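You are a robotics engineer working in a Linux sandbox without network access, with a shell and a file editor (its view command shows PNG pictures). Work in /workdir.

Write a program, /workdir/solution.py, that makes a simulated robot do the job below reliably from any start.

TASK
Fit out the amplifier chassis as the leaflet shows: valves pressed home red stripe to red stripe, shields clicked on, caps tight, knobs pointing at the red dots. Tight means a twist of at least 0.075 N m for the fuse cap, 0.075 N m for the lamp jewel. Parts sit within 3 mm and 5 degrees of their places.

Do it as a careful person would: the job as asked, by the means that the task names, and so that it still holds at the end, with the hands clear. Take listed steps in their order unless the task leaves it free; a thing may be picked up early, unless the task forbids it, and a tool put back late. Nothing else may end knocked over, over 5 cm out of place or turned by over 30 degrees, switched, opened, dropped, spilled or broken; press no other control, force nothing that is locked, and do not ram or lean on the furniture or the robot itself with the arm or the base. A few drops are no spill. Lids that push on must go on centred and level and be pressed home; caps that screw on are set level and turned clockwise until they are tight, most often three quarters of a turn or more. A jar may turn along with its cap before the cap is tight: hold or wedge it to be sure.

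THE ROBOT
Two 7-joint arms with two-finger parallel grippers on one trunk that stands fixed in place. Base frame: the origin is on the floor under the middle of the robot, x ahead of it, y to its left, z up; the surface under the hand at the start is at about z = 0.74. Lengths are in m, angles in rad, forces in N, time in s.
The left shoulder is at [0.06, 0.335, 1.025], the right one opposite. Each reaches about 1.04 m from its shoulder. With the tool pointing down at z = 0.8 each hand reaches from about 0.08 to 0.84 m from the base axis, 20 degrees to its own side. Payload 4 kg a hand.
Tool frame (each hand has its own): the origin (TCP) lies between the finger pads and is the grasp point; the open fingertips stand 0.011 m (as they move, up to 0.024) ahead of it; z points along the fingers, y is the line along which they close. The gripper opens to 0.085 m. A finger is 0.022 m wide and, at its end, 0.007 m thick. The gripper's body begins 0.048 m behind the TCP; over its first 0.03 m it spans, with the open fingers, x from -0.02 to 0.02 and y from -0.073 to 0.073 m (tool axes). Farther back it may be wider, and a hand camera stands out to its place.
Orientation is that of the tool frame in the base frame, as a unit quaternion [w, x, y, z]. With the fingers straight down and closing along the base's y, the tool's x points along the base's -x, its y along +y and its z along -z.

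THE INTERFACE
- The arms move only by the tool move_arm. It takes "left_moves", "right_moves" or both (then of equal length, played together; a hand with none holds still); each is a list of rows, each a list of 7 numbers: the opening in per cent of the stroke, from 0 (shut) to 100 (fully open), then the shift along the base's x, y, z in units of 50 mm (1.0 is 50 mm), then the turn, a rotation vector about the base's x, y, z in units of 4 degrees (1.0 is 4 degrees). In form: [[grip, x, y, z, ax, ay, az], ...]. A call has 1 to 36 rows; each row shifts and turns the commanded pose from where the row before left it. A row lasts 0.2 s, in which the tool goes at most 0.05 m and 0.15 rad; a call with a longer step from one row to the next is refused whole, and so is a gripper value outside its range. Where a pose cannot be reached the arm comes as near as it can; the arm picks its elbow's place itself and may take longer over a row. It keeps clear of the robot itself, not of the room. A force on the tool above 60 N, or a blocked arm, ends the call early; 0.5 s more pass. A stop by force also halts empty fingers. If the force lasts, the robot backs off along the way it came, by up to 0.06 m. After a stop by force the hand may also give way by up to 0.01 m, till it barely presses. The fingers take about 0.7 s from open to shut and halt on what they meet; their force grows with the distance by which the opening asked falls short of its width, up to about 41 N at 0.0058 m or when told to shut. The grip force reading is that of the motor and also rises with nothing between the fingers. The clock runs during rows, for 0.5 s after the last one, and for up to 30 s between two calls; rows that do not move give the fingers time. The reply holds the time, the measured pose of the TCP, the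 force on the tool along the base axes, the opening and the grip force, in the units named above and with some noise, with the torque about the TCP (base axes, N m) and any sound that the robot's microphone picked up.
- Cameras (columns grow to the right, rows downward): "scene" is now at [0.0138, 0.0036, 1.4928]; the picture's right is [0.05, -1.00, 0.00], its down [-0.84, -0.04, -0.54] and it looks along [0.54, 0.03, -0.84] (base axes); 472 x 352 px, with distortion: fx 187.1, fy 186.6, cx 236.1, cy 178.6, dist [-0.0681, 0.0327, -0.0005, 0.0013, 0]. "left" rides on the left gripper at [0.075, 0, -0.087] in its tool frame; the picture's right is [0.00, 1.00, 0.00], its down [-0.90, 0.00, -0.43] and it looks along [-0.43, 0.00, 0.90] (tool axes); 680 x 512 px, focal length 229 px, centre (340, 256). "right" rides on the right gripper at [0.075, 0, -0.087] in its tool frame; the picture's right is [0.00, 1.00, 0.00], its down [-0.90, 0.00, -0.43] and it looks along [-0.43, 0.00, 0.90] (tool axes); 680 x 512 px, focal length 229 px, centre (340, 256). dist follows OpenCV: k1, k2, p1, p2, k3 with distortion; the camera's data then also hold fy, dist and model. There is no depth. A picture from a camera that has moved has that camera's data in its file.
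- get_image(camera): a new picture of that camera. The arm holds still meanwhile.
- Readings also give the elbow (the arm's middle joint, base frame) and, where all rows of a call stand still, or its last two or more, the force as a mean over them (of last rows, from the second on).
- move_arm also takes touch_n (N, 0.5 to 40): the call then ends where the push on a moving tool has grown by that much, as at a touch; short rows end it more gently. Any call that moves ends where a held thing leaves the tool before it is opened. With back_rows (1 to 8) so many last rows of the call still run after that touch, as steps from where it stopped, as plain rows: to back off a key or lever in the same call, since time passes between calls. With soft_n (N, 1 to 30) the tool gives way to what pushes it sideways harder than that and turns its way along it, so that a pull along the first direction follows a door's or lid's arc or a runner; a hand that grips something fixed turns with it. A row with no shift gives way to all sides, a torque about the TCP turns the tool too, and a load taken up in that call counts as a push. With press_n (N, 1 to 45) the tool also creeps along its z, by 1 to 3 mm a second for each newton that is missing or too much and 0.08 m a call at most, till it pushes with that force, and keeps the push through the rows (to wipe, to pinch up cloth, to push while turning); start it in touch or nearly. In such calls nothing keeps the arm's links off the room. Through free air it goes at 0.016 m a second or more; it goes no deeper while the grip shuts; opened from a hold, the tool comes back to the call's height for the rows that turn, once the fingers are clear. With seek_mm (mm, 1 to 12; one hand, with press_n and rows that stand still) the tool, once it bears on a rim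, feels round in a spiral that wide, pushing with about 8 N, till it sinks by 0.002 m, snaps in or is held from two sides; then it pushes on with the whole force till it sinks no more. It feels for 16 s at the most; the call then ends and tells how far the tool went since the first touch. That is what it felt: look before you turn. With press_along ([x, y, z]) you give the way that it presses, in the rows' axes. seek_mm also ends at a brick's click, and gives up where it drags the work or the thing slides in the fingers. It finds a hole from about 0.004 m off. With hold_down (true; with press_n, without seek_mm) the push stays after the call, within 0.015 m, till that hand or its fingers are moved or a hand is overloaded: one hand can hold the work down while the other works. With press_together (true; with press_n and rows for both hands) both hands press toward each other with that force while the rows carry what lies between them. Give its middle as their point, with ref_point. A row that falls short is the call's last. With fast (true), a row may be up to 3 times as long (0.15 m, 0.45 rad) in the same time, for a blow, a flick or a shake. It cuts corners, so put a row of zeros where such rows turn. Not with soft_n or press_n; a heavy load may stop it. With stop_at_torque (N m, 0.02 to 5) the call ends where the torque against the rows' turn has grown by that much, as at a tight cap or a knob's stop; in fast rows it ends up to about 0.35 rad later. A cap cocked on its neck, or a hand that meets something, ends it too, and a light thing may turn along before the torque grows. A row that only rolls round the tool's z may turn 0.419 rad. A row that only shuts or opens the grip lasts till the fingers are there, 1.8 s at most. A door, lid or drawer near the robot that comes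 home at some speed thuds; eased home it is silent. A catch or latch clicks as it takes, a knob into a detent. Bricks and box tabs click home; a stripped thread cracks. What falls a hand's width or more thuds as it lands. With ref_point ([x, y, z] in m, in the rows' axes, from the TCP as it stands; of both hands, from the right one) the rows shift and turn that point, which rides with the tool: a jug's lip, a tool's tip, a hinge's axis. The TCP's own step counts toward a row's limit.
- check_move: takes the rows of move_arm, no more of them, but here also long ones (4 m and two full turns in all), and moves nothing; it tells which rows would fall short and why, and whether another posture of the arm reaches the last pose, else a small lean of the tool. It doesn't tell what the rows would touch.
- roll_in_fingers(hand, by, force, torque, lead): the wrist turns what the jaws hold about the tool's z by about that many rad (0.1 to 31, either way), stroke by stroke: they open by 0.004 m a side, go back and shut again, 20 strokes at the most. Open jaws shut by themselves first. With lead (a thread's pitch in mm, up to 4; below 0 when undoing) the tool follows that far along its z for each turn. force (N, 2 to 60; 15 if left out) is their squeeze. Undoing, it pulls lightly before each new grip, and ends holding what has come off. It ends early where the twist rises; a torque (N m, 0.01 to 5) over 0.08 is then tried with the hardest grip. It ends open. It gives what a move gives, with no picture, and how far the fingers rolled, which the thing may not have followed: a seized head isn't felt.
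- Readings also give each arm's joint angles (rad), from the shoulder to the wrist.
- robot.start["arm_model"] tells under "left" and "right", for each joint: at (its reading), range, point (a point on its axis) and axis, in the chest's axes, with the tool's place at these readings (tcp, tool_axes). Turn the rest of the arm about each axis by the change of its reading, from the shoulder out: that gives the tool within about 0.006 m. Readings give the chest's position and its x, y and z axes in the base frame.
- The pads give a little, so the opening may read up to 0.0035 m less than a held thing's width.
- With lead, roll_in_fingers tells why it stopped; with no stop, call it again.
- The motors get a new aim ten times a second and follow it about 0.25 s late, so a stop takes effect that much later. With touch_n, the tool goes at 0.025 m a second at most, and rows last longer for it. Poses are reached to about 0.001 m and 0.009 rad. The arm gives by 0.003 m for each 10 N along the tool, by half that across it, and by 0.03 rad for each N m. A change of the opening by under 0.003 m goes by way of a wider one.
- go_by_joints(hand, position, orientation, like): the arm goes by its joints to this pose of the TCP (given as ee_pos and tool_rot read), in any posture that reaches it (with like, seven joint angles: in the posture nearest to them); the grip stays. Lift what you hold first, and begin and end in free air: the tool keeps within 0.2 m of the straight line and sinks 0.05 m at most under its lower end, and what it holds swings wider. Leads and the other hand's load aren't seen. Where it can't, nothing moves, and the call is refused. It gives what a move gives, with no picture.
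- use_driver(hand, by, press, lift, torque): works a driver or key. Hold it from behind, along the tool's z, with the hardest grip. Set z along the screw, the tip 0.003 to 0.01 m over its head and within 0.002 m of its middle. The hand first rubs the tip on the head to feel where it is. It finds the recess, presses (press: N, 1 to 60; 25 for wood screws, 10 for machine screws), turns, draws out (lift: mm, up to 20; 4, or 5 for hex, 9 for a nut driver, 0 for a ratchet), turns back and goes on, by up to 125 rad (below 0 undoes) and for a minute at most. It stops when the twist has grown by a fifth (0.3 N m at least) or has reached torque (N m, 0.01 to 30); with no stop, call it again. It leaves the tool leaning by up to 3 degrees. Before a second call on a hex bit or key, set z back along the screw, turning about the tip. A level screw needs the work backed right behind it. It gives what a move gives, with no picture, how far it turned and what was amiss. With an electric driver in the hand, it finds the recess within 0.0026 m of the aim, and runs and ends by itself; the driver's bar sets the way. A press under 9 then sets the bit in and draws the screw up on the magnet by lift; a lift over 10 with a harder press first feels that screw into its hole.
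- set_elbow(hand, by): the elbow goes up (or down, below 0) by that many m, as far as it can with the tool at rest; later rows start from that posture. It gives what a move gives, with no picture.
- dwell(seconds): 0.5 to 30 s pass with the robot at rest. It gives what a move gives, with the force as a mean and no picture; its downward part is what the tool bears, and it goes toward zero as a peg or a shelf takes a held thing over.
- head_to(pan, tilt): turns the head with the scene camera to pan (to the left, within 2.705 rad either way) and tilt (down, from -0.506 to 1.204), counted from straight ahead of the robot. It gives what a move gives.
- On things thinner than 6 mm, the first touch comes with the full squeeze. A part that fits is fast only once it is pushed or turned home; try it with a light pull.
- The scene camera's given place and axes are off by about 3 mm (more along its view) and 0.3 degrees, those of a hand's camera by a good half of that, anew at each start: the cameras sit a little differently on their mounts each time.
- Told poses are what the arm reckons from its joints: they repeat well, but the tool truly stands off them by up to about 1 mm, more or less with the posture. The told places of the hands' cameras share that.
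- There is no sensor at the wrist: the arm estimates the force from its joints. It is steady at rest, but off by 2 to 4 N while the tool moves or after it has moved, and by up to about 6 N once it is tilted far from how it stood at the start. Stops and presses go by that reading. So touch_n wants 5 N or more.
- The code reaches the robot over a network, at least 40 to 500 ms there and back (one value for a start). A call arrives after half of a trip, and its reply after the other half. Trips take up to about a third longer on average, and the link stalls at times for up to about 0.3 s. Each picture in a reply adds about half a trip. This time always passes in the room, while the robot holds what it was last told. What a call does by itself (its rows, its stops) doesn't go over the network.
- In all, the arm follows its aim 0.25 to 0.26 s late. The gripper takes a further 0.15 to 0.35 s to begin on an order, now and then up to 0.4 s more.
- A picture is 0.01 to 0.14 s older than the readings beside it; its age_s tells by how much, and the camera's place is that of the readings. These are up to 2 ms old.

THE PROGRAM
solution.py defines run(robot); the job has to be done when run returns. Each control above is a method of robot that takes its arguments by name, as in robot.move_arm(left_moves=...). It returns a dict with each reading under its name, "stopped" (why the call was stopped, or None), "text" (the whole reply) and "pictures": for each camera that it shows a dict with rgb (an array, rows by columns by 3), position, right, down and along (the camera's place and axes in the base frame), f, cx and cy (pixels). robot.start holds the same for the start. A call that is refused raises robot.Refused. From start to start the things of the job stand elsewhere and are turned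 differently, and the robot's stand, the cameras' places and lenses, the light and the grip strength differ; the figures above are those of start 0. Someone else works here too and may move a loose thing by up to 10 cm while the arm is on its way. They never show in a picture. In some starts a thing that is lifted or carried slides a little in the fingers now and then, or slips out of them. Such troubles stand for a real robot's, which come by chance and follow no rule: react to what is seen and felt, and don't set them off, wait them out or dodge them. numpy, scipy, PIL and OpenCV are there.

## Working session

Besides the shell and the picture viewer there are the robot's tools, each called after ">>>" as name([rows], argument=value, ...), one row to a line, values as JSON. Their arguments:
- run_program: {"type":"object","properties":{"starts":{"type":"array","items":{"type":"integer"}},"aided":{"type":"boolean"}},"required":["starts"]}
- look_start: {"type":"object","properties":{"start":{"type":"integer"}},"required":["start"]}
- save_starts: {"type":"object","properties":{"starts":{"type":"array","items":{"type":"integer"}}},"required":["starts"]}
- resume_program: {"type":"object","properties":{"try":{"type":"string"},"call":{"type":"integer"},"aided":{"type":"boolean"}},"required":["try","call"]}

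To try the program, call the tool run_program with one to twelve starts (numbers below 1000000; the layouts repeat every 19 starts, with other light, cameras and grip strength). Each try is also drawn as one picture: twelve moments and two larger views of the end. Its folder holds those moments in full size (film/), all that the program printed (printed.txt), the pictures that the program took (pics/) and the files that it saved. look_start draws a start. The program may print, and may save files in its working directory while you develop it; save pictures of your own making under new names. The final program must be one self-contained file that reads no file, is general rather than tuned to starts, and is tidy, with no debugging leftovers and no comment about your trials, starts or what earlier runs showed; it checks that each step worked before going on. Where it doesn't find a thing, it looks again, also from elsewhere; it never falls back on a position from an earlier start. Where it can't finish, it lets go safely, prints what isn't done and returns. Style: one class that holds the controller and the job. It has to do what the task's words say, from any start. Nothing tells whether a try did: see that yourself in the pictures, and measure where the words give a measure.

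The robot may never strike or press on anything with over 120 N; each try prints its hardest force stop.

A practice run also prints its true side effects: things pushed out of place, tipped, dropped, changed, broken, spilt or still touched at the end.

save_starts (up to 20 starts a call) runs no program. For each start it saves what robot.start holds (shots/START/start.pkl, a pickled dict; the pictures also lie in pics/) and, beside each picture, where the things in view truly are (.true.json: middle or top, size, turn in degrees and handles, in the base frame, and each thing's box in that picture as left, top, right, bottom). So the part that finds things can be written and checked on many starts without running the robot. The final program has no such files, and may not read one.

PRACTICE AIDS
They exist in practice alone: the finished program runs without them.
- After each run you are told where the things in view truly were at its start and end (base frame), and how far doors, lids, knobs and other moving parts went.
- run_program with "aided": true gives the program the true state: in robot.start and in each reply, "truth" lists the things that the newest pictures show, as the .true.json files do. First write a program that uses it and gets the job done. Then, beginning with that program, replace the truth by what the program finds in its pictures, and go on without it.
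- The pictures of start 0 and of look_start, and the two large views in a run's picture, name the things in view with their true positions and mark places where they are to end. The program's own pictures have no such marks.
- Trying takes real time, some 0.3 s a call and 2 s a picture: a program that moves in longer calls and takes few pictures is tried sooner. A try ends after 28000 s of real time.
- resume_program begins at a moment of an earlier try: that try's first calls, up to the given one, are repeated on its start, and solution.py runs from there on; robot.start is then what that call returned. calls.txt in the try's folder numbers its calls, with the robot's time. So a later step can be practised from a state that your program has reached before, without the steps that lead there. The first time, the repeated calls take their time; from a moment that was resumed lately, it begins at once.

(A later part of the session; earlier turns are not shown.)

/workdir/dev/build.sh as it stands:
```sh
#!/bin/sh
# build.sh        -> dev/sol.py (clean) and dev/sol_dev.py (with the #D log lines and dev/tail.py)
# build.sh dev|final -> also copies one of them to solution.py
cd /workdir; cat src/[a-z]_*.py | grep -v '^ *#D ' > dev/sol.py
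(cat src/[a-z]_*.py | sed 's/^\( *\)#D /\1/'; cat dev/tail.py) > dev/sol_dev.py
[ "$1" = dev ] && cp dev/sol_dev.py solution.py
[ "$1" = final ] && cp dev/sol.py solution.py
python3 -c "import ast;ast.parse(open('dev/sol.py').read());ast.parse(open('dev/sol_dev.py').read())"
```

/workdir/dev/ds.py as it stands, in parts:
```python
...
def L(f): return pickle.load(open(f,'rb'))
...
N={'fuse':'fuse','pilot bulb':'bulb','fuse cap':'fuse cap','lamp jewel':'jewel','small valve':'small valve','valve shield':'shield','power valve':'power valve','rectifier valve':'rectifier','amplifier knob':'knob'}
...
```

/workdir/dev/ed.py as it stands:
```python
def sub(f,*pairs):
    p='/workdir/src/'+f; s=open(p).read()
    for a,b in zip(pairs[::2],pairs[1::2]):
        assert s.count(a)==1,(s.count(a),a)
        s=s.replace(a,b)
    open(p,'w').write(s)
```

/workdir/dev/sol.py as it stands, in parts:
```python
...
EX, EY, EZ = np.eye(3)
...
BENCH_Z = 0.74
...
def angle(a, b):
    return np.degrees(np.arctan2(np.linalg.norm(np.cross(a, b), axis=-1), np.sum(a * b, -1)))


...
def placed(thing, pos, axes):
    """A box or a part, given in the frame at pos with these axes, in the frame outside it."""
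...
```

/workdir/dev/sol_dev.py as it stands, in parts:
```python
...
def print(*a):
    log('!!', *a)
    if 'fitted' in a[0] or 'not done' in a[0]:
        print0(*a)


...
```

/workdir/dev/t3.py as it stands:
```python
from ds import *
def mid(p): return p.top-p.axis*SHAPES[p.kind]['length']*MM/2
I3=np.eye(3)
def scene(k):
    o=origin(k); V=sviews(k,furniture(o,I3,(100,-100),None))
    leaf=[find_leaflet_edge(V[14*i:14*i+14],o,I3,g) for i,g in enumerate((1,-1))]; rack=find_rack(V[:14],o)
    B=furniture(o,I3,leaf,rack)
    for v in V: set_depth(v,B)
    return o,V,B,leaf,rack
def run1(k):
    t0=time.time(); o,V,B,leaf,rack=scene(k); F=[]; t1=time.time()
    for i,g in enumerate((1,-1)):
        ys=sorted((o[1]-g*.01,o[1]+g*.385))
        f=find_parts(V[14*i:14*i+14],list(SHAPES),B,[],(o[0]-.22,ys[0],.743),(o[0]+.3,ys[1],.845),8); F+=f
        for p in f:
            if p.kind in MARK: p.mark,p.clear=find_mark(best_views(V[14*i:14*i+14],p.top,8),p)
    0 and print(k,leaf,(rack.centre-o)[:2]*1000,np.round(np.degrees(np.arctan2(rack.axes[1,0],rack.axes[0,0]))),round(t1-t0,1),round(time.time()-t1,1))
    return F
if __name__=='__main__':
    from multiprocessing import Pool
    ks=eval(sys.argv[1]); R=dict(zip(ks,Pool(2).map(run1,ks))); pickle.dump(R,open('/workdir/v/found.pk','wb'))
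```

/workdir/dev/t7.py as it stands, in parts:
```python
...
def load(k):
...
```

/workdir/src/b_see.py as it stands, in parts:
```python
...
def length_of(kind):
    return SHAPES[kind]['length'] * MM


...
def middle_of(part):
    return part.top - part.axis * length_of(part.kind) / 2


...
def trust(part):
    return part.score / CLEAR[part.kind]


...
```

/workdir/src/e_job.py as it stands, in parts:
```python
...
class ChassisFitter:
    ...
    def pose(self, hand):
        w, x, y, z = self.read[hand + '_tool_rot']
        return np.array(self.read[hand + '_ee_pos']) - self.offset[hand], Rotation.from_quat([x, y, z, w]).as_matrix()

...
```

```bash
cd /workdir; export OMP_NUM_THREADS=1 OPENBLAS_NUM_THREADS=1; grep -E 'jewel' runs/033_start507/log.txt | cut -c1-200 | grep -v '^[0-9#]*    ' | head -30; cd dev; python3 -c "
from ed import sub
sub('e_job.py','(0.15 if site.fast else 0.05)','(0.2 if site.fast else 0.05)')"; cd ..; sh dev/build.sh dev; cd dev; time python3 t7.py dry "range(19)" 2>&1 | tail -25 | cut -c1-200
```

```text
583#345 !! jewel: the jewel is not there
615#364 search [-142  -79  -45] jewel@[-192 -164  -45] tilt 0 tr 1.02
639#379 seen left jewel@[-192 -164  -45] tilt 0 tr 0.93 sg inf was 1.02
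644#383   glimpse 0.69 jewel@[-192 -164  -45] tilt 0 tr 0.93
656#390   hover jewel@[-58 -72  59] tilt 0 marks 3 [-0.  -0.1  0. ]
686#404 check jewel@[-58 -72  24] tilt 3 tr 0.98 sg inf off [-0.   0.   2.7] other 0.22 [-0.2 -0.5  2.7] 2.79 False
701#415 check jewel@[-58 -72  25] tilt 7 tr 0.92 sg inf off [ 0.  -1.4  3.1] other 0.23 [ 0.  -0.   3.2] 7.13 False
706#419   glimpse 0.76 jewel@[-58 -72  25] tilt 7 tr 0.92
742#430   hover jewel@[-57 -73  60] tilt 0 marks 7 [0.  0.1 0. ]
823#446 check jewel@[-58 -72  21] tilt 0 tr 0.90 sg inf off [ 0.2 -0.4  0. ] other 0.09 [ 0.1 -0.1  1.2] 4.56 True
0 cpu 13 sim 652 
1 cpu 16 sim 733 small valve:[stand] | knob: r0 stand 2.8 (2s)[stand]
2 cpu 37 sim 778 bulb: r90 pass 5.3 (0s)[pass [45. 11.] 0 insert 2.8] | power valve: l20 insert 2.7 (1s) | rectifier: l90 pass 9.3 (1s)[pass [-45.  -0.] 0 insert 1.2]
3 cpu 30 sim 953 bulb: r90 lay 9.5 (1s)[lay] r90 pass 5.2 (0s)[pass [45. 11.] 0 insert 2.6] | jewel: l45 stand 3.0 (1s)[stand] l45 stand 3.0 (1s)[stand] l45 stand 3.0 (1s)[stand] l45 stand 3.0 (1s)[st
4 cpu 10 sim 670 
5 cpu 16 sim 757 power valve: l90 pass 4.2 (0s)[pass [-45.   0.] 0 insert 1.5] | rectifier: l90 pass 8.7 (1s)[pass [-45.  -0.] 0 insert 1.0]
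6 cpu 11 sim 672 
7 cpu 20 sim 780 bulb: PUSH l90 pass 6.4 (0s)[pass [-45.  11.] 0 insert 2.4] | rectifier: l90 pass 3.9 (1s)[pass [-45.  11.] 0 insert 0.9]
8 cpu 17 sim 766 jewel: l20 stand 3.4 (1s)[stand] | small valve: r90 pass 4.6 (1s)[pass [45. 11.] 0 insert 1.2] | knob: r20 stand 3.6 (1s)[stand]
9 cpu 11 sim 648 
10 cpu 14 sim 767 small valve: PUSH r90 pass 4.4 (1s)[pass [45. 11.] 0 insert 1.1]
11 cpu 12 sim 699 small valve: r45 stand 3.9 (1s)[stand] | knob: r0 insert 2.3 (0s)
12 cpu 15 sim 699 small valve: l20 insert 2.0 (3s) r20 insert 2.2 (2s) | shield: r20 insert 2.5 (1s) | knob: r20 insert 2.9 (1s)
13 cpu 20 sim 775 bulb: PUSH PUSH l90 pass 5.3 (0s)[pass [-45.  -0.] 0 insert 2.3] | small valve: l115 pass 4.7 (1s)[pass [-70.  -0.] 0 insert 1.3]
14 cpu 12 sim 698 rectifier: l20 insert 3.4 (1s)
15 cpu 9 sim 687 
16 cpu 11 sim 687 rectifier: l90 pass 4.1 (1s)[pass [-45.  11.] 0 insert 0.8]
17 cpu 14 sim 736 bulb: r0 insert 5.1 (1s) | small valve: l20 insert 2.1 (2s) | shield: r20 insert 2.5 (0s) | power valve: l20 insert 2.5 (0s) | rectifier: l20 insert 2.4 (0s)
18 cpu 12 sim 663 fuse: r20 insert 3.2 (0s) | shield: r20 insert 2.5 (1s) r20 insert 2.5 (0s) | power valve: l20 insert 2.2 (1s) l20 insert 2.4 (0s) | rectifier: l20 insert 2.8 (0s)
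real	2m34.121s
user	4m56.161s
sys	0m5.294s
```

```bash
cd /workdir/dev; export OMP_NUM_THREADS=1 OPENBLAS_NUM_THREADS=1; cat t7.py; python3 t7.py dry "[3]" 2>&1 | tail -5
```

```text
"""planning-only dry run on the stored layouts"""
from ds import *
import t3
class Fake:
    class Refused(Exception): pass
    def __init__(s,k):
        s.start=L(f'/workdir/shots/{k}/start.pkl'); s.r=dict(s.start); s.r['left_joint angles']=s.r['right_joint angles']=[0,.3,0,1,0,1,0]; s.t=0; s.notes=[]
    def check_move(s,**k): return {'text':'every row is in reach'}
    def go_by_joints(s,hand,position,orientation,like):
        r=s.r=dict(s.r); r[hand+'_ee_pos']=np.array(position); r[hand+'_tool_rot']=np.array(orientation); s.notes.append('JOINTS'); return r
    def move_arm(s,left_moves=None,right_moves=None,**k):
        h,rows=('left',left_moves) if left_moves else ('right',right_moves); r=s.r=dict(s.r)
        for row in rows:
            assert np.linalg.norm(row[1:4])<=1 and np.linalg.norm(row[4:])*4<8.59,row
            w,x,y,z=r[h+'_tool_rot']; q=(Rotation.from_rotvec(np.array(row[4:])*4,degrees=True)*Rotation.from_quat([x,y,z,w])).as_quat()
            r[h+'_tool_rot']=q[[3,0,1,2]]; r[h+'_ee_pos']=np.array(r[h+'_ee_pos'])+np.array(row[1:4])*.05; r[h+'_gripper_width']=row[0]*.00085 or .02
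        s.t+=.2*len(rows)+.8; r['stopped']=None; r['text']=''; return r
def prep(k):
    o,V,B,leaf,rack=t3.scene(k); F=[]
    f=ChassisFitter(Fake(k)); f.leaflet,f.rack=leaf,rack; f.lay_out(o,np.eye(3))
    for i,g in enumerate((1,-1)):
        low=o[:2]+[-.22,min(-g*.01,g*.4)]; f.remember(V[14*i:14*i+14],low,low+[.51,.41],8)
    pickle.dump((o,leaf,rack,f.loose,f.clutter),open(f'/workdir/v/lay{k}.pk','wb'))
def load(k):
    o,leaf,rack,loose,cl=L(f'/workdir/v/lay{k}.pk'); f=ChassisFitter(Fake(k)); f.leaflet,f.rack=leaf,rack; f.lay_out(o,np.eye(3)); f.loose=loose; f.clutter=cl; f.surveys=1
    tv=f.travel
    def travel(h,g):
        a=f.aim[h].copy()
        try: tv(h,g)
        except Mishap:
            f.robot.notes.append(f'noway {h} {np.round(np.r_[(a[:3]-o)*1000,a[3:]])}->{np.round(np.r_[(g[:3]-o)*1000,g[3:]])}')
            pickle.dump(dict(hand=h,start=a,goal=g,things=f.things(h),haze=f.haze(),held=f.held[h],width=f.width(h),o=o),open(f'/workdir/v/nw{k}_{len(f.robot.notes)}.pk','wb')); raise
    f.travel=travel
    f.snap=lambda h:None; f.check_loads=lambda s:None
    return f
def dry(k):
    f=load(k); f.read=f.robot.r; out=[]; t0=time.process_time()
    def take(plan):
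        f.make_room(plan.hand); f.set_opening(plan.hand,open_width(plan.grip)); g=stance(plan.pos,plan.axes); f.travel(plan.hand,drawn_back(g)); f.slide(plan.hand,g); f.held[plan.hand]=Record(**vars(plan.grip)|in_fingers(plan.part,*f.pose(plan.hand)),width=.02,failed=[],gauged=False)
    for kind,*_ in STEPS:
        s=''
        for it in range(14):
            try:
                h=f.holder()
                if h:
                    held=f.held[h]; f.make_room(h)
                    plan=min(f.plan_sequels(h,held,None if held.mark is None else held.mark[None],f.scenery(),f.free_spots(None),tried=held.failed),key=lambda p:p.cost[0]); held.failed.append(plan.way)
                    if plan.way=='insert':
                        seat=f.seat_stance(h,plan.site,plan.axes[0]); f.travel(h,seat+(plan.site.way+.02)*UP); f.slide(h,seat); plan.site.part=Record(kind=kind,top=plan.site.top,axis=EZ,mark=plan.site.mark); plan.site.done=True; f.let_go(h,held); f.look_at(h,plan.site.part,2)
                    elif plan.way=='pass':
                        g,p=f.plan_meeting(h); f.travel(h,g); le=stance(p.pos,p.axes)[3:5]; f.look_at(p.hand,p.part,3,[le,le/2,(0,0)])
                        if p.part.mark is None and kind in MARK: p.part.mark=across(p.part.axis)[0]
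                        p=f.plan_grip([p.hand],[p.part],f.other_hand(p.hand)); take(p); f.let_go(h,held); s+=f'[pass {np.round(g[3:5])} {p.grip.slant} {p.way} {p.cost:.1f}]'
                    else:
                        f.set_down(h,stance(plan.pos[0],plan.axes[0])); s+=f'[{plan.way}]'
                        if f.loose[-1].mark is None and kind in MARK: f.loose[-1].mark=across(f.loose[-1].axis)[0]
                elif f.open_sites(kind):
                    parts=sorted([p for p in f.loose if p.kind==kind and trust(p)>.6],key=lambda p:-trust(p))[:len(f.open_sites(kind))]
                    if not parts: s+=' NOPART'; break
                    t=time.process_time(); plan=f.plan_grip(SIDE,parts,blind=True); t=time.process_time()-t
                    part=plan.part if plan else parts[0]; push=f.plan_push(part) if f.wants_push(part,plan) else None
                    if push:
                        h,a,b=push; f.push_out(*push); part.top=part.top+(b-a)[:3]/1.2; s+=' PUSH'; continue
                    if not plan: s+=' NOGRIP'; break
                    if plan.cost>2 or plan.grip.slant or t>1: s+=f' {plan.hand[0]}{plan.grip.slant} {plan.way} {plan.cost:.1f} ({t:.0f}s)'
                    f.look_at(plan.hand,plan.part,3); take(plan); f.loose=[p for p in f.loose if p is not plan.part]; f.slide(plan.hand,f.aim[plan.hand]+.03*UP)
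                else: break
            except Mishap as e: s+=f' !{e}'
        f.held=dict.fromkeys(SIDE)
        if s: out.append(kind+':'+s)
    return f'{k} cpu {time.process_time()-t0:.0f} sim {f.robot.t:.0f} '+' | '.join(out)+''.join('\n      '+n for n in f.robot.notes[:6])
if __name__=='__main__':
    from multiprocessing import Pool
    for r in Pool(2).imap(eval(sys.argv[1]),eval(sys.argv[2])):
        if r: print(r,flush=True)
3 cpu 28 sim 953 bulb: r90 lay 9.5 (1s)[lay] r90 pass 5.2 (0s)[pass [45. 11.] 0 insert 2.6] | jewel: l45 stand 3.0 (1s)[stand] l45 stand 3.0 (1s)[stand] l45 stand 3.0 (1s)[stand] l45 stand 3.0 (1s)[stand] l45 stand 3.0 (1s)[stand] l45 stand 3.0 (1s)[stand] l45 stand 3.0 (1s)[stand] | rectifier: l90 pass 3.8 (1s)[pass [-45.  11.] 0 insert 0.9]
```

```bash
cd /workdir/dev; export OMP_NUM_THREADS=1 OPENBLAS_NUM_THREADS=1; sed -n 290,403p ../src/d_plan.py; python3 - <<'E'
from t7 import *
f=load(3)
for p in f.loose:
    if np.linalg.norm(p.top-[q for q in f.loose if q.kind=='jewel'][0].top)<.1: print(p.kind,np.round((middle_of(p)-f.origin)*1000),np.round(p.axis,2),trust(p))
E
grep -n "def is_lying" -A3 ../src/*.py
```

```text
        if covered > 7:
            axis = np.array([flip * sin, 0, -cos])
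            middle = (min(lower, last) + max(upper, first)) / 2
            cost = ramp(covered, 16, 7) + ramp(deep + 6 * abs(cos), 9, 0) + abs(middle - SHAPES[kind]['length'] / 2) / 60
            way = Record(kind=kind, slant=slant, span=span, top=EZ * (tip - deep * MM) + depth * MM * axis, axis=axis,
                         cost=cost, free=upper - 13 * abs(cos) / sin)
            if (gap_to(way, body[:, :3]) - body[:, 3]).min() > 0.002:
                ways.append(way)
    return ways


def pinches(kind):
    """Ways to hold a part by its two ends, which serve only to get it out of a corner."""
    span = length_of(kind)
    return [Record(kind=kind, slant=90, span=span, top=np.array([x * MM, end * span / 2, reach_of_tips(span) - deep * MM]),
                   axis=end * EY, cost=ramp(deep, 7, 0) + abs(x) / 10, free=0)
            for x, deep, end in product((0, -6, 6), (1.6, 3.2, 7), (1, -1)) if span < FULL_WIDTH - 0.01]


def is_pinch(grip):
    return abs(grip.axis[1]) > 0.7


def tool_poses(held, top, axis):
    """The poses of the tool, rolled round the axis, that put a held part's top and axis here."""
    side = EX if is_pinch(held) else EY
    frame = np.stack([np.cross(side, held.axis), side, held.axis], 1)
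    level = across(axis)[0] if abs(axis[2]) > 0.995 else unit(np.cross(EZ, axis))
    rolls = Rotation.from_rotvec(np.outer(np.radians(ROLLS), axis)).as_matrix()
    axes = rolls @ np.stack([np.cross(level, axis), level, axis], 1) @ frame.T
    return top - axes @ held.top, axes


def in_fingers(part, pos, axes):
    """The top, axis and mark of a part in the frame of the tool, whose fingers bring it midway between them."""
    held = placed(part, -axes.T @ pos, axes.T)
    axis = unit(held.axis * ([0, 1, 0] if is_pinch(held) else [1, 0, 1]))
    mark = None if held.mark is None else unit(held.mark - axis * (held.mark @ axis))
    return dict(top=middle_of(held) * [1, 0, 1] + axis * length_of(part.kind) / 2, axis=axis, mark=mark)


def is_lying(part):
    return abs(part.axis[2]) < 0.2


def grip_poses(grip, part, rolling):
    """The tool's poses for this grip and their extra cost. A part that can roll may be taken a little off centre."""
    pos, axes = tool_poses(grip, part.top, part.axis)
    offsets = np.array([0, -0.0025, 0.0025] if rolling else [0])
    pos = pos + np.multiply.outer(offsets, axes[:, :, 1])
    return pos.reshape(-1, 3), np.tile(axes, (len(offsets), 1, 1)), np.repeat(300 * abs(offsets), len(axes))


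def fingertips(pos, axes, width):
    """The corners of the fingers' ends at each pose."""
    tips = np.array([(x, y * (width / 2 + out), reach_of_tips(width))
                     for x in (-0.011, 0, 0.011) for y in (-1, 1) for out in (0.002, 0.008)])
    return pos[:, None] + tips @ axes.transpose(0, 2, 1)


def shifts_to_room(part, things, front):
    """Level shifts that take a part past things to where it has more room, and not beyond x = front; the best first."""
    def gaps(points):
        return np.min([gap_to(thing, points) for thing in things], 0)

    def room(points):
        return sum(np.minimum(gaps(points + z * EZ), 0.03 + z / 2).mean() for z in (0, 0.04, 0.08))

    centres, radius = balls(part.kind, part.top, part.axis)
    things = [thing for thing in things if bounds(thing)[1][2] > lowest(part.kind, part.top, part.axis) + 0.004]
    worth, in_hole = {}, gaps(centres).min() < radius - 0.005
    for degrees, length in () if in_hole else product(range(0, 360, 20), (0.02, 0.04, 0.06)):
        shift = turn(EZ, bearing(part.axis) + degrees) @ EX * length
        path = centres + np.linspace(0, 1, 7)[:, None, None] * shift
        if gaps(path).min() > min(gaps(centres).min(), radius) - 0.001 and path[-1, :, 0].min() > min(front, centres[:, 0].min()):
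            worth[tuple(shift)] = room(path[-1]) - room(centres) + 0.01 * abs(unit(shift) @ part.axis) - 0.1 * length
    return np.array([shift for shift in sorted(worth, key=worth.get, reverse=True) if worth[shift] > 0])


def glancing(part, pos, axes, shift):
    """For each pose: how far (m) the shut fingers pass from the middle stretch of the part as they shift."""
    fingers = hand_balls(0)[hand_balls(0)[:, 4] > 0, :3]
    points = pos[:, None] + fingers @ axes.transpose(0, 2, 1)
    cores = middle_of(part) + np.outer(np.linspace(-0.3, 0.3, 7), part.axis) * length_of(part.kind)
    return np.linalg.norm(np.cross(points[:, :, None] - cores, unit(shift)), axis=-1).min((1, 2))


def rests_at(spot, grip, way):
    """Tops and axes with which a held part may be put down at a spot.

    A squat part is laid across, where a leaning hand can stand it up; stood a little aslant, it rights itself.
    """
    kind = grip.kind
    if way == 'lay':
        axes = (EY, -EY) if is_squat(kind) else (EX, -EX)
        return [(spot + EZ * radius_of(kind) + axis * length_of(kind) / 2, axis) for axis in axes]
    axes = [EZ] + [turn(hinge, 18) @ EZ for hinge in (EX, -EX, EY, -EY) if is_squat(kind) and grip.slant >= 45]
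    return [(spot + EZ * radius_of(kind) * np.hypot(*axis[:2]) + axis * length_of(kind), axis) for axis in axes]


def ways_on(grip):
    """What can be done with a part that is held like this, and what each way costs in itself."""
    kind, costs = grip.kind, {'lay': 7}
    if is_pinch(grip):
        return costs
    if grip.slant <= (0 if kind in SCREWED else 45):
        costs['insert'] = grip.slant / 18
    if kind in STANDING and grip.slant <= 90:
        costs['stand'] = STANDING[kind]
    if grip.slant >= 65 and grip.free > GRIP[kind][1] + 3:
        costs['pass'] = 3
    elif is_long(kind):
        costs['pass'] = 6
    return costs
jewel [-136.   25.  -43.] [ 0.14 -0.74  0.65] 0.7916532278060913
../src/d_plan.py:331:def is_lying(part):
../src/d_plan.py-332-    return abs(part.axis[2]) < 0.2
../src/d_plan.py-333-
../src/d_plan.py-334-
```

```bash
cd /workdir/dev; export OMP_NUM_THREADS=1 OPENBLAS_NUM_THREADS=1; python3 -c "
from ed import sub
sub('e_job.py','''        part = placed(held, *self.pose(hand))
        part.top[2] += BENCH_Z''','''        part = placed(held, *self.pose(hand))
        if part.axis[2] > 0.9:
            part.top, part.axis = middle_of(part) + EZ * length_of(part.kind) / 2, EZ
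        part.top[2] += BENCH_Z''')"; cd ..; sh dev/build.sh dev; cd dev; mkdir -p ../v/old; cp ../v/lay*.pk ../v/old/; time python3 t7.py prep "range(19)"; cat t3b.py | head -30
```

```text
from t3 import *
R=L('/workdir/v/found.pk'); S={}; M={}
for k,F in R.items():
    P=[t for t in T[k] if t['name'] in N]; o=origin(k)
    for t in P:
        m=[p for p in F if p.kind==N[t['name']] and np.linalg.norm(mid(p)-t['centre'])<.008]
        if not m: print(k,'MISS',t['name'],(t['centre']-o)*1000,t['tilt']); continue
        p=max(m,key=lambda p:p.score); e=(mid(p)-t['centre'])*1000; te=angle(p.axis,EZ)-t['tilt']
        S.setdefault(p.kind,[[],[]])[0].append([trust(p),*e,te])
        if p.kind in MARK and t['tilt']<2: M.setdefault(p.kind,[]).append((wrap(np.degrees(np.arctan2(p.mark[1],p.mark[0]))-t['yaw']-(90 if p.kind=='knob' else -90)),p.clear))
        if np.linalg.norm(e)>3 or abs(te)>6: print(k,'POOR',p.kind,e,round(te),t['tilt'],round(p.score,2))
        for q in F:
            if q.kind!=p.kind and q.score>p.score-.1 and np.linalg.norm(mid(q)-mid(p))<.025: print(k,'RIVAL',p.kind,round(p.score,2),q.kind,round(q.score,2))
    for p in F:
        if min(np.linalg.norm(mid(p)-t['centre'])-max(t['size'])/2 for t in P)>.008: S.setdefault(p.kind,[[],[]])[1].append((round(trust(p),2),k,*np.round((mid(p)-o)*1000).astype(int).tolist(),round(angle(p.axis,EZ))))
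for n,(a,b) in S.items():
    if not a: continue
    a=np.array(a); print(n,len(a),'score',np.percentile(a[:,0],[0,10,50]),'err',a[:,1:].mean(0),a[:,1:].std(0)); print('     false',*[' '.join(map(str,x))+' |' for x in sorted(b,reverse=True)[:4]])
for n,m in M.items():
    m=np.array(m); print(n,'mark err',m[:,0].mean().round(1),m[:,0].std().round(1),np.sort(abs(m[:,0]))[-4:],'clear',np.percentile(m[:,1],[0,10,50]))
real	3m46.257s
user	7m2.283s
sys	0m1.297s
```

```bash
cd /workdir/dev; export OMP_NUM_THREADS=1 OPENBLAS_NUM_THREADS=1; python3 - <<'E'
from t7 import *
from t3 import N,T
for tag in('old/',''):
    S={}
    for k in range(19):
        o,leaf,rack,loose,cl=L(f'/workdir/v/{tag}lay{k}.pk')
        P=[t for t in T[k] if t['name'] in N]
        for t in P:
            m=[p for p in loose if p.kind==N[t['name']] and np.linalg.norm(middle_of(p)-t['centre'])<.008]
            if not m: print(tag,k,'MISS',t['name'],np.round((t['centre']-o)*1000),t['tilt']); continue
            p=max(m,key=lambda p:p.score); te=angle(p.axis,EZ)-t['tilt']; S.setdefault(p.kind,[[],[]])[0].append(trust(p))
            if abs(te)>10: print(tag,k,'TILT',p.kind,round(te),t['tilt'],round(trust(p),2))
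        for p in loose:
            if min(np.linalg.norm(middle_of(p)-t['centre'])-max(t['size'])/2 for t in P)>.008: S.setdefault(p.kind,[[],[]])[1].append(trust(p))
    for n,(a,b) in S.items():
        if a: print(tag,n,np.round(np.percentile(a,[0,10,50]),2),'false',np.round(sorted(b)[::-1][:4],2))
E
time python3 t7.py dry "range(19)" 2>&1 | tail -25 | cut -c1-220
```

```text
old/ 1 MISS small valve [-97. 157. -46.] 90
old/ 3 TILT jewel 49 0 0.79
old/ 11 TILT small valve -11 69 0.87
old/ fuse [0.94 1.02 1.1 ] false [0.69 0.68 0.65 0.64]
old/ bulb [0.84 0.98 1.03] false [0.66 0.66 0.65 0.65]
old/ fuse cap [0.95 0.97 1.  ] false []
old/ jewel [0.79 0.98 1.03] false []
old/ small valve [0.72 0.91 1.01] false [0.81 0.67 0.58 0.57]
old/ shield [0.89 0.94 1.01] false [0.57]
old/ power valve [0.9  0.96 1.04] false []
old/ rectifier [0.9  0.97 1.06] false [0.57]
old/ knob [0.96 1.01 1.08] false [1.17 1.12 1.11 1.11]
 11 TILT small valve -11 69 0.87
 fuse [0.94 1.03 1.1 ] false [0.75 0.72 0.71 0.7 ]
 bulb [0.84 0.98 1.03] false [0.66 0.66 0.66 0.65]
 fuse cap [0.95 0.97 1.  ] false []
 jewel [0.96 1.   1.05] false []
 small valve [0.64 0.9  1.01] false [0.81 0.63 0.62 0.62]
 shield [0.89 0.94 1.01] false []
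 power valve [0.9  0.96 1.04] false []
 rectifier [0.9  0.97 1.04] false [0.58]
 knob [0.97 1.01 1.09] false [1.17 1.12 1.12 1.11]
0 cpu 11 sim 651 
1 cpu 14 sim 740 small valve:[stand] | knob: r0 stand 2.8 (2s)[stand]
2 cpu 34 sim 738 bulb: r90 pass 5.3 (0s)[pass [45. 11.] 0 insert 2.8] | power valve: l20 insert 2.7 (1s) | rectifier: l90 pass 9.3 (1s)[pass [-45.  -0.] 0 insert 1.2]
3 cpu 18 sim 825 bulb: r90 lay 9.5 (1s)[lay] l90 pass 5.2 (0s)[pass [-45.  -0.] 0 insert 2.3] | rectifier: l90 pass 3.8 (1s)[pass [-45.  -0.] 0 insert 0.9]
4 cpu 10 sim 672 
5 cpu 14 sim 759 power valve: l90 pass 4.2 (0s)[pass [-45.   0.] 0 insert 1.5] | rectifier: l90 pass 7.0 (1s)[pass [-45.  -0.] 0 insert 0.8]
6 cpu 10 sim 674 
7 cpu 19 sim 785 bulb: PUSH l90 pass 6.4 (0s)[pass [-45.  11.] 0 insert 2.4] | rectifier: l90 pass 3.9 (0s)[pass [-45.  11.] 0 insert 0.9]
8 cpu 16 sim 755 jewel: l20 stand 3.4 (1s)[stand] | small valve: r90 pass 4.6 (1s)[pass [45. 11.] 0 insert 1.2] | knob: r20 stand 3.6 (1s)[stand]
9 cpu 10 sim 648 
10 cpu 14 sim 767 small valve: PUSH r90 pass 4.4 (1s)[pass [45. 11.] 0 insert 1.1]
11 cpu 13 sim 740 small valve: r45 stand 3.9 (1s)[stand] | knob: r0 insert 2.3 (0s)
12 cpu 15 sim 700 small valve: l20 insert 2.0 (3s) r20 insert 2.2 (2s) | shield: r20 insert 2.5 (1s) | knob: r20 insert 2.9 (1s)
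13 cpu 20 sim 801 bulb: PUSH PUSH l90 pass 5.3 (0s)[pass [-45.  -0.] 0 insert 2.3] | small valve: l115 pass 4.7 (0s)[pass [-70.  -0.] 0 insert 1.3]
14 cpu 11 sim 697 rectifier: l20 insert 3.4 (1s)
15 cpu 9 sim 688 
16 cpu 12 sim 692 rectifier: l90 pass 4.1 (0s)[pass [-45.  11.] 0 insert 0.8]
17 cpu 13 sim 699 bulb: r0 insert 5.1 (1s) | small valve: l20 insert 2.3 (2s) | shield: r20 insert 2.5 (0s) | power valve: l20 insert 2.5 (0s) | rectifier: l20 insert 2.4 (0s)
18 cpu 12 sim 670 fuse: r20 insert 3.2 (0s) | shield: r20 insert 2.5 (1s) r20 insert 2.5 (0s) | power valve: l20 insert 2.2 (1s) l20 insert 2.4 (0s) | rectifier: l20 insert 2.8 (0s)
real	2m19.580s
user	4m29.792s
sys	0m3.891s
```

```bash
cd /workdir; sh dev/build.sh dev; cp -r src src_036; tail -3 solution.py
```

```text
        log(traceback.format_exc())
        print0('CRASH')
    log('END cpu', time.process_time(), 'real', time.time() - DEV.t0, 'MB', resource.getrusage(0).ru_maxrss // 1024)
```

>>> run_program(starts=[609,610,611,613,615,616,618,619,621])

```text
start 609: the program ran to its end; ended at 1916 s after 1006 calls; force stops 0; side effects: none; picture: runs/036_start609/film.png
truly, at the start (base frame, m): fuse middle [0.413, 0.322, 0.76], turned -96.0 degrees; pilot bulb middle [0.356, 0.273, 0.753], turned 149.0 degrees; fuse cap middle [0.437, -0.18, 0.749], turned 176.0 degrees; lamp jewel middle [0.348, -0.042, 0.751], turned -131.0 degrees; small valve middle [0.524, 0.259, 0.782], turned -131.0 degrees; small valve middle [0.449, 0.412, 0.769], turned 25.0 degrees; small valve middle [0.418, 0.206, 0.75], turned 145.0 degrees; valve shield middle [0.612, -0.19, 0.773], turned 95.0 degrees; valve shield middle [0.664, -0.244, 0.773], turned 19.0 degrees; valve shield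 middle [0.555, -0.158, 0.773], turned -92.0 degrees; power valve middle [0.658, 0.307, 0.781], turned -53.0 degrees; power valve middle [0.582, 0.253, 0.787], turned -151.0 degrees; rectifier valve middle [0.53, 0.311, 0.794], turned -71.0 degrees; amplifier knob middle [0.401, -0.08, 0.748], turned -18.0 degrees; amplifier knob middle [0.552, -0.259, 0.748], turned -167.0 degrees; amplifier knob middle [0.351, -0.089, 0.748], turned -44.0 degrees
truly, at the end (base frame, m): fuse cap middle [0.457, -0.072, 0.823], turned -136.0 degrees; lamp jewel middle [0.457, -0.022, 0.818], turned -120.0 degrees; small valve middle [0.515, 0.13, 0.83], turned -92.0 degrees; small valve middle [0.515, 0.175, 0.83], turned -90.0 degrees; valve shield middle [0.515, 0.13, 0.83], turned 174.0 degrees; valve shield middle [0.515, 0.085, 0.83], turned -132.0 degrees; valve shield middle [0.515, 0.175, 0.83], turned -22.0 degrees; power valve middle [0.515, 0.032, 0.838], turned -90.0 degrees; power valve middle [0.515, -0.018, 0.838], turned -90.0 degrees; rectifier valve middle [0.514, -0.072, 0.845], turned -90.0 degrees; amplifier knob middle [0.457, 0.122, 0.807], turned -91.0 degrees; amplifier knob middle [0.457, 0.03, 0.807], turned -90.0 degrees; amplifier knob middle [0.457, 0.076, 0.807], turned -90.0 degrees; amplifier knob middle [0.457, 0.168, 0.807], turned -91.0 degrees; machine head middle [0.423, -0.649, 0.746], turned -100.0 degrees; machine head middle [0.423, -0.578, 0.746], turned -82.0 degrees
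all parts are fitted

start 610: the program ran to its end; ended at 1548 s after 873 calls; force stops 0; side effects: none; picture: runs/036_start610/film.png
truly, at the start (base frame, m): fuse middle [0.325, 0.266, 0.76], turned -90.0 degrees; pilot bulb middle [0.276, 0.204, 0.745], turned -92.0 degrees; fuse cap middle [0.284, -0.095, 0.749], turned -84.0 degrees; lamp jewel middle [0.291, -0.264, 0.751], turned -1.0 degrees; small valve middle [0.448, 0.179, 0.769], turned -2.0 degrees; small valve middle [0.401, 0.365, 0.769], turned -86.0 degrees; small valve middle [0.384, 0.214, 0.782], turned -70.0 degrees; valve shield middle [0.505, -0.184, 0.773], turned -91.0 degrees; valve shield middle [0.516, -0.301, 0.773], turned 90.0 degrees; valve shield middle [0.47, -0.239, 0.773], turned -89.0 degrees; power valve middle [0.64, 0.244, 0.781], turned 95.0 degrees; power valve middle [0.5, 0.214, 0.787], turned -145.0 degrees; rectifier valve middle [0.436, 0.316, 0.757], turned -92.0 degrees; amplifier knob middle [0.405, -0.225, 0.748], turned 114.0 degrees; amplifier knob middle [0.306, -0.212, 0.748], turned -144.0 degrees; amplifier knob middle [0.35, -0.224, 0.748], turned -8.0 degrees
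truly, at the end (base frame, m): fuse cap middle [0.357, -0.122, 0.823], turned 23.0 degrees; lamp jewel middle [0.357, -0.072, 0.818], turned 19.0 degrees; valve shield middle [0.415, 0.125, 0.83], turned -100.0 degrees; valve shield middle [0.415, 0.08, 0.83], turned 40.0 degrees; valve shield middle [0.415, 0.035, 0.83], turned -130.0 degrees; power valve middle [0.415, -0.018, 0.838], turned -92.0 degrees; power valve middle [0.416, -0.068, 0.838], turned -89.0 degrees; rectifier valve middle [0.415, -0.122, 0.845], turned -89.0 degrees; amplifier knob middle [0.357, 0.118, 0.807], turned -90.0 degrees; amplifier knob middle [0.357, 0.026, 0.807], turned -90.0 degrees; amplifier knob middle [0.357, 0.072, 0.807], turned -89.0 degrees; amplifier knob middle [0.357, -0.02, 0.807], turned -90.0 degrees; machine head middle [0.323, -0.628, 0.746], turned -82.0 degrees; pedalboard middle [0.491, 0.584, 0.779], turned -90.0 degrees; machine head middle [0.323, -0.699, 0.746], turned -100.0 degrees; tuning button middle [0.277, -0.568, 0.744], turned -75.0 degrees
all parts are fitted

start 611: the program ran to its end; ended at 1604 s after 881 calls; force stops 0; side effects: none; picture: runs/036_start611/film.png
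truly, at the start (base frame, m): fuse middle [0.34, 0.211, 0.76], turned -90.0 degrees; pilot bulb middle [0.328, 0.259, 0.745], turned -160.0 degrees; fuse cap middle [0.31, -0.181, 0.749], turned 154.0 degrees; lamp jewel middle [0.33, -0.026, 0.751], turned -141.0 degrees; small valve middle [0.456, 0.158, 0.782], turned -125.0 degrees; small valve middle [0.371, 0.246, 0.769], turned 110.0 degrees; small valve middle [0.398, 0.159, 0.782], turned -70.0 degrees; valve shield middle [0.513, -0.284, 0.773], turned -101.0 degrees; valve shield middle [0.572, -0.357, 0.773], turned -77.0 degrees; valve shield middle [0.559, -0.278, 0.773], turned -176.0 degrees; power valve middle [0.631, 0.235, 0.781], turned -94.0 degrees; power valve middle [0.514, 0.158, 0.787], turned -145.0 degrees; rectifier valve middle [0.426, 0.278, 0.758], turned 110.0 degrees; amplifier knob middle [0.418, -0.269, 0.748], turned -66.0 degrees; amplifier knob middle [0.467, -0.309, 0.748], turned 96.0 degrees; amplifier knob middle [0.368, -0.245, 0.748], turned -13.0 degrees
truly, at the end (base frame, m): fuse cap middle [0.407, -0.172, 0.823], turned 153.0 degrees; lamp jewel middle [0.407, -0.122, 0.818], turned -114.0 degrees; valve shield middle [0.465, 0.03, 0.83], turned -170.0 degrees; valve shield middle [0.465, -0.015, 0.83], turned 153.0 degrees; valve shield middle [0.465, 0.075, 0.83], turned -76.0 degrees; power valve middle [0.465, -0.068, 0.838], turned -90.0 degrees; power valve middle [0.465, -0.118, 0.838], turned -89.0 degrees; rectifier valve middle [0.465, -0.172, 0.845], turned -90.0 degrees; amplifier knob middle [0.407, 0.022, 0.807], turned -90.0 degrees; amplifier knob middle [0.407, -0.07, 0.807], turned -89.0 degrees; amplifier knob middle [0.407, 0.068, 0.807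], turned -89.0 degrees; amplifier knob middle [0.407, -0.024, 0.807], turned -90.0 degrees; tuning button middle [0.327, -0.618, 0.744], turned -75.0 degrees; machine head middle [0.373, -0.678, 0.746], turned -82.0 degrees; tuning button middle [0.326, -0.556, 0.744], turned -90.0 degrees; machine head middle [0.373, -0.749, 0.746], turned -100.0 degrees
all parts are fitted

start 613: the program ran to its end; ended at 1516 s after 829 calls; force stops 0; side effects: none; picture: runs/036_start613/film.png
truly, at the start (base frame, m): fuse middle [0.391, 0.255, 0.76], turned -88.0 degrees; pilot bulb middle [0.32, 0.058, 0.753], turned 34.0 degrees; fuse cap middle [0.35, -0.116, 0.749], turned -40.0 degrees; lamp jewel middle [0.383, 0.109, 0.751], turned -14.0 degrees; small valve middle [0.509, 0.206, 0.782], turned -123.0 degrees; small valve middle [0.487, 0.352, 0.769], turned 36.0 degrees; small valve middle [0.451, 0.205, 0.782], turned -68.0 degrees; valve shield middle [0.694, -0.253, 0.773], turned 67.0 degrees; valve shield middle [0.627, -0.256, 0.773], turned -70.0 degrees; valve shield middle [0.574, -0.207, 0.773], turned -95.0 degrees; power valve middle [0.649, 0.253, 0.755], turned 82.0 degrees; power valve middle [0.567, 0.208, 0.787], turned -143.0 degrees; rectifier valve middle [0.727, 0.342, 0.757], turned -127.0 degrees; amplifier knob middle [0.507, -0.223, 0.748], turned -75.0 degrees; amplifier knob middle [0.403, -0.294, 0.748], turned 105.0 degrees; amplifier knob middle [0.459, -0.2, 0.748], turned 33.0 degrees
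truly, at the end (base frame, m): fuse cap middle [0.457, -0.122, 0.823], turned 102.0 degrees; lamp jewel middle [0.457, -0.072, 0.818], turned 151.0 degrees; valve shield middle [0.515, 0.125, 0.83], turned 106.0 degrees; valve shield middle [0.515, 0.08, 0.83], turned -131.0 degrees; valve shield middle [0.515, 0.035, 0.83], turned -26.0 degrees; power valve middle [0.515, -0.018, 0.838], turned -92.0 degrees; power valve middle [0.515, -0.068, 0.838], turned -90.0 degrees; rectifier valve middle [0.515, -0.122, 0.845], turned -90.0 degrees; amplifier knob middle [0.457, 0.026, 0.807], turned -89.0 degrees; amplifier knob middle [0.457, 0.072, 0.807], turned -90.0 degrees; amplifier knob middle [0.457, 0.118, 0.807], turned -91.0 degrees; amplifier knob middle [0.457, -0.02, 0.807], turned -90.0 degrees; tuning button middle [0.377, -0.568, 0.744], turned -75.0 degrees; machine head middle [0.423, -0.628, 0.746], turned -82.0 degrees; machine head middle [0.423, -0.699, 0.746], turned -100.0 degrees; tuning button middle [0.376, -0.506, 0.744], turned -90.0 degrees
all parts are fitted

start 615: the program ran to its end; ended at 1429 s after 875 calls; force stops 0; side effects: none; picture: runs/036_start615/film.png
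truly, at the start (base frame, m): fuse middle [0.34, 0.26, 0.76], turned -92.0 degrees; pilot bulb middle [0.539, 0.338, 0.745], turned 97.0 degrees; fuse cap middle [0.287, -0.153, 0.749], turned 112.0 degrees; lamp jewel middle [0.65, -0.3, 0.751], turned -8.0 degrees; small valve middle [0.455, 0.204, 0.782], turned -127.0 degrees; small valve middle [0.399, 0.258, 0.782], turned -32.0 degrees; small valve middle [0.397, 0.206, 0.782], turned -72.0 degrees; valve shield middle [0.554, -0.205, 0.773], turned -96.0 degrees; valve shield middle [0.525, -0.288, 0.773], turned 108.0 degrees; valve shield middle [0.508, -0.19, 0.773], turned -92.0 degrees; power valve middle [0.665, 0.295, 0.781], turned -53.0 degrees; power valve middle [0.513, 0.202, 0.787], turned -147.0 degrees; rectifier valve middle [0.479, 0.325, 0.757], turned 113.0 degrees; amplifier knob middle [0.325, -0.083, 0.748], turned -67.0 degrees; amplifier knob middle [0.476, -0.254, 0.748], turned -18.0 degrees; amplifier knob middle [0.383, -0.206, 0.748], turned -75.0 degrees
truly, at the end (base frame, m): fuse cap middle [0.407, -0.122, 0.823], turned 12.0 degrees; lamp jewel middle [0.407, -0.072, 0.818], turned 45.0 degrees; valve shield middle [0.465, 0.08, 0.83], turned -86.0 degrees; valve shield middle [0.465, 0.035, 0.83], turned 37.0 degrees; valve shield middle [0.465, 0.125, 0.83], turned -12.0 degrees; power valve middle [0.465, -0.068, 0.838], turned -89.0 degrees; power valve middle [0.465, -0.018, 0.838], turned -90.0 degrees; rectifier valve middle [0.466, -0.122, 0.845], turned -90.0 degrees; amplifier knob middle [0.407, 0.118, 0.807], turned -89.0 degrees; amplifier knob middle [0.407, -0.02, 0.807], turned -90.0 degrees; amplifier knob middle [0.407, 0.026, 0.807], turned -90.0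 degrees; amplifier knob middle [0.407, 0.072, 0.807], turned -88.0 degrees; machine head middle [0.373, -0.628, 0.746], turned -82.0 degrees; tuning button middle [0.327, -0.567, 0.744], turned -75.0 degrees; machine head middle [0.373, -0.699, 0.746], turned -100.0 degrees; tuning button middle [0.326, -0.506, 0.744], turned -90.0 degrees
all parts are fitted

start 616: the program ran to its end; ended at 1688 s after 964 calls; force stops 0; side effects: none; picture: runs/036_start616/film.png
truly, at the start (base frame, m): fuse middle [0.325, 0.216, 0.76], turned -90.0 degrees; pilot bulb middle [0.262, -0.056, 0.753], turned -112.0 degrees; fuse cap middle [0.269, -0.28, 0.749], turned -83.0 degrees; lamp jewel middle [0.236, -0.143, 0.751], turned 154.0 degrees; small valve middle [0.442, 0.164, 0.782], turned -125.0 degrees; small valve middle [0.31, 0.295, 0.751], turned -156.0 degrees; small valve middle [0.384, 0.164, 0.782], turned -70.0 degrees; valve shield middle [0.516, -0.259, 0.773], turned 171.0 degrees; valve shield middle [0.501, -0.319, 0.773], turned -57.0 degrees; valve shield middle [0.464, -0.263, 0.773], turned -95.0 degrees; power valve middle [0.625, 0.238, 0.781], turned 155.0 degrees; power valve middle [0.5, 0.164, 0.787], turned -145.0 degrees; rectifier valve middle [0.442, 0.216, 0.794], turned -65.0 degrees; amplifier knob middle [0.298, -0.161, 0.748], turned -78.0 degrees; amplifier knob middle [0.446, -0.329, 0.748], turned 49.0 degrees; amplifier knob middle [0.329, -0.251, 0.748], turned -90.0 degrees
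truly, at the end (base frame, m): fuse cap middle [0.357, -0.172, 0.823], turned -129.0 degrees; lamp jewel middle [0.357, -0.122, 0.818], turned -77.0 degrees; valve shield middle [0.415, 0.075, 0.83], turned -8.0 degrees; valve shield middle [0.415, -0.015, 0.83], turned -117.0 degrees; valve shield middle [0.415, 0.03, 0.83], turned -35.0 degrees; power valve middle [0.416, -0.068, 0.838], turned -91.0 degrees; power valve middle [0.415, -0.118, 0.838], turned -91.0 degrees; rectifier valve middle [0.416, -0.172, 0.845], turned -90.0 degrees; amplifier knob middle [0.357, 0.068, 0.807], turned -90.0 degrees; amplifier knob middle [0.357, -0.07, 0.807], turned -89.0 degrees; amplifier knob middle [0.357, -0.024, 0.807], turned -90.0 degrees; amplifier knob middle [0.357, 0.022, 0.807], turned -90.0 degrees; machine head middle [0.323, -0.678, 0.746], turned -82.0 degrees; tuning button middle [0.277, -0.618, 0.744], turned -75.0 degrees; tuning button middle [0.276, -0.556, 0.744], turned -90.0 degrees; pedalboard middle [0.491, 0.534, 0.779], turned -90.0 degrees
all parts are fitted

start 618: the program ran to its end; ended at 2246 s after 1152 calls; force stops 0; side effects: none; picture: runs/036_start618/film.png
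truly, at the start (base frame, m): fuse middle [0.425, 0.266, 0.76], turned -90.0 degrees; pilot bulb middle [0.37, -0.126, 0.753], turned -5.0 degrees; fuse cap middle [0.405, -0.141, 0.749], turned 2.0 degrees; lamp jewel middle [0.344, 0.092, 0.751], turned 53.0 degrees; small valve middle [0.542, 0.214, 0.782], turned -125.0 degrees; small valve middle [0.45, 0.313, 0.769], turned 72.0 degrees; small valve middle [0.411, 0.136, 0.75], turned -4.0 degrees; valve shield middle [0.66, -0.237, 0.773], turned -91.0 degrees; valve shield middle [0.707, -0.26, 0.773], turned -81.0 degrees; valve shield middle [0.583, -0.222, 0.773], turned -103.0 degrees; power valve middle [0.606, 0.324, 0.781], turned 153.0 degrees; power valve middle [0.6, 0.214, 0.787], turned -145.0 degrees; rectifier valve middle [0.542, 0.266, 0.794], turned -65.0 degrees; amplifier knob middle [0.473, -0.23, 0.748], turned -121.0 degrees; amplifier knob middle [0.522, -0.306, 0.748], turned 138.0 degrees; amplifier knob middle [0.426, -0.25, 0.748], turned -118.0 degrees
truly, at the end (base frame, m): fuse cap middle [0.457, -0.122, 0.823], turned -16.0 degrees; lamp jewel middle [0.457, -0.072, 0.818], turned 86.0 degrees; small valve middle [0.515, 0.035, 0.83], turned -90.0 degrees; valve shield middle [0.515, 0.08, 0.83], turned 60.0 degrees; valve shield middle [0.515, 0.125, 0.83], turned -50.0 degrees; valve shield middle [0.515, 0.035, 0.83], turned 78.0 degrees; power valve middle [0.515, -0.018, 0.838], turned -90.0 degrees; power valve middle [0.516, -0.068, 0.838], turned -90.0 degrees; rectifier valve middle [0.515, -0.122, 0.845], turned -92.0 degrees; amplifier knob middle [0.457, 0.118, 0.807], turned -89.0 degrees; amplifier knob middle [0.457, 0.026, 0.807], turned -90.0 degrees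; amplifier knob middle [0.457, -0.02, 0.807], turned -90.0 degrees; amplifier knob middle [0.457, 0.072, 0.807], turned -90.0 degrees; tuning button middle [0.377, -0.568, 0.744], turned -75.0 degrees; machine head middle [0.423, -0.628, 0.746], turned -82.0 degrees; machine head middle [0.423, -0.699, 0.746], turned -100.0 degrees
all parts are fitted

start 619: the program ran to its end; ended at 1716 s after 867 calls; force stops 0; side effects: none; picture: runs/036_start619/film.png
truly, at the start (base frame, m): fuse middle [0.326, 0.238, 0.76], turned -94.0 degrees; pilot bulb middle [0.614, 0.24, 0.753], turned 65.0 degrees; fuse cap middle [0.285, -0.188, 0.749], turned -68.0 degrees; lamp jewel middle [0.317, -0.265, 0.751], turned -30.0 degrees; small valve middle [0.439, 0.178, 0.782], turned -129.0 degrees; small valve middle [0.41, 0.31, 0.757], turned -110.0 degrees; small valve middle [0.381, 0.182, 0.782], turned -74.0 degrees; valve shield middle [0.558, -0.25, 0.773], turned -91.0 degrees; valve shield middle [0.501, -0.329, 0.773], turned 94.0 degrees; valve shield middle [0.507, -0.277, 0.773], turned 4.0 degrees; power valve middle [0.662, 0.234, 0.781], turned 40.0 degrees; power valve middle [0.497, 0.173, 0.787], turned -149.0 degrees; rectifier valve middle [0.443, 0.23, 0.794], turned -69.0 degrees; amplifier knob middle [0.342, -0.195, 0.748], turned -22.0 degrees; amplifier knob middle [0.342, -0.335, 0.748], turned -105.0 degrees; amplifier knob middle [0.376, -0.262, 0.748], turned 20.0 degrees
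truly, at the end (base frame, m): fuse cap middle [0.407, -0.172, 0.823], turned -65.0 degrees; lamp jewel middle [0.407, -0.122, 0.818], turned -19.0 degrees; small valve middle [0.465, -0.015, 0.83], turned -90.0 degrees; small valve middle [0.465, 0.03, 0.83], turned -89.0 degrees; valve shield middle [0.465, 0.075, 0.83], turned 120.0 degrees; valve shield middle [0.465, -0.015, 0.83], turned 104.0 degrees; valve shield middle [0.465, 0.03, 0.83], turned 104.0 degrees; power valve middle [0.465, -0.068, 0.838], turned -90.0 degrees; power valve middle [0.466, -0.118, 0.838], turned -91.0 degrees; rectifier valve middle [0.466, -0.172, 0.845], turned -89.0 degrees; amplifier knob middle [0.407, 0.022, 0.807], turned -90.0 degrees; amplifier knob middle [0.407, -0.024, 0.807], turned -90.0 degrees; amplifier knob middle [0.407, 0.068, 0.807], turned -91.0 degrees; amplifier knob middle [0.407, -0.07, 0.807], turned -90.0 degrees; tuning button middle [0.327, -0.617, 0.744], turned -75.0 degrees; machine head middle [0.373, -0.678, 0.746], turned -82.0 degrees
all parts are fitted

start 621: the program ran to its end; ended at 1456 s after 940 calls; force stops 0; side effects: none; picture: runs/036_start621/film.png
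truly, at the start (base frame, m): fuse middle [0.379, 0.263, 0.76], turned -89.0 degrees; pilot bulb middle [0.509, 0.311, 0.745], turned 100.0 degrees; fuse cap middle [0.395, -0.149, 0.749], turned -39.0 degrees; lamp jewel middle [0.373, -0.079, 0.751], turned 160.0 degrees; small valve middle [0.497, 0.213, 0.782], turned -124.0 degrees; small valve middle [0.504, 0.339, 0.75], turned -125.0 degrees; small valve middle [0.439, 0.212, 0.782], turned -69.0 degrees; valve shield middle [0.639, -0.246, 0.773], turned -86.0 degrees; valve shield middle [0.572, -0.259, 0.773], turned -43.0 degrees; valve shield middle [0.553, -0.195, 0.773], turned 88.0 degrees; power valve middle [0.685, 0.27, 0.781], turned 99.0 degrees; power valve middle [0.555, 0.215, 0.787], turned -144.0 degrees; rectifier valve middle [0.496, 0.265, 0.794], turned -64.0 degrees; amplifier knob middle [0.399, -0.204, 0.748], turned -99.0 degrees; amplifier knob middle [0.411, -0.253, 0.748], turned -139.0 degrees; amplifier knob middle [0.485, -0.22, 0.748], turned -46.0 degrees
truly, at the end (base frame, m): fuse cap middle [0.456, -0.122, 0.823], turned -21.0 degrees; lamp jewel middle [0.457, -0.072, 0.818], turned -63.0 degrees; valve shield middle [0.515, 0.08, 0.83], turned -176.0 degrees; valve shield middle [0.515, 0.125, 0.83], turned 137.0 degrees; valve shield middle [0.515, 0.035, 0.83], turned 48.0 degrees; power valve middle [0.514, -0.018, 0.838], turned -90.0 degrees; power valve middle [0.515, -0.068, 0.838], turned -90.0 degrees; rectifier valve middle [0.515, -0.122, 0.845], turned -90.0 degrees; amplifier knob middle [0.457, 0.026, 0.807], turned -90.0 degrees; amplifier knob middle [0.457, 0.072, 0.807], turned -90.0 degrees; amplifier knob middle [0.457, -0.02, 0.807], turned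 -90.0 degrees; amplifier knob middle [0.457, 0.118, 0.807], turned -90.0 degrees; tuning button middle [0.377, -0.568, 0.744], turned -75.0 degrees; machine head middle [0.423, -0.628, 0.746], turned -82.0 degrees; machine head middle [0.423, -0.699, 0.746], turned -100.0 degrees; tuning button middle [0.376, -0.506, 0.744], turned -90.0 degrees
all parts are fitted
```

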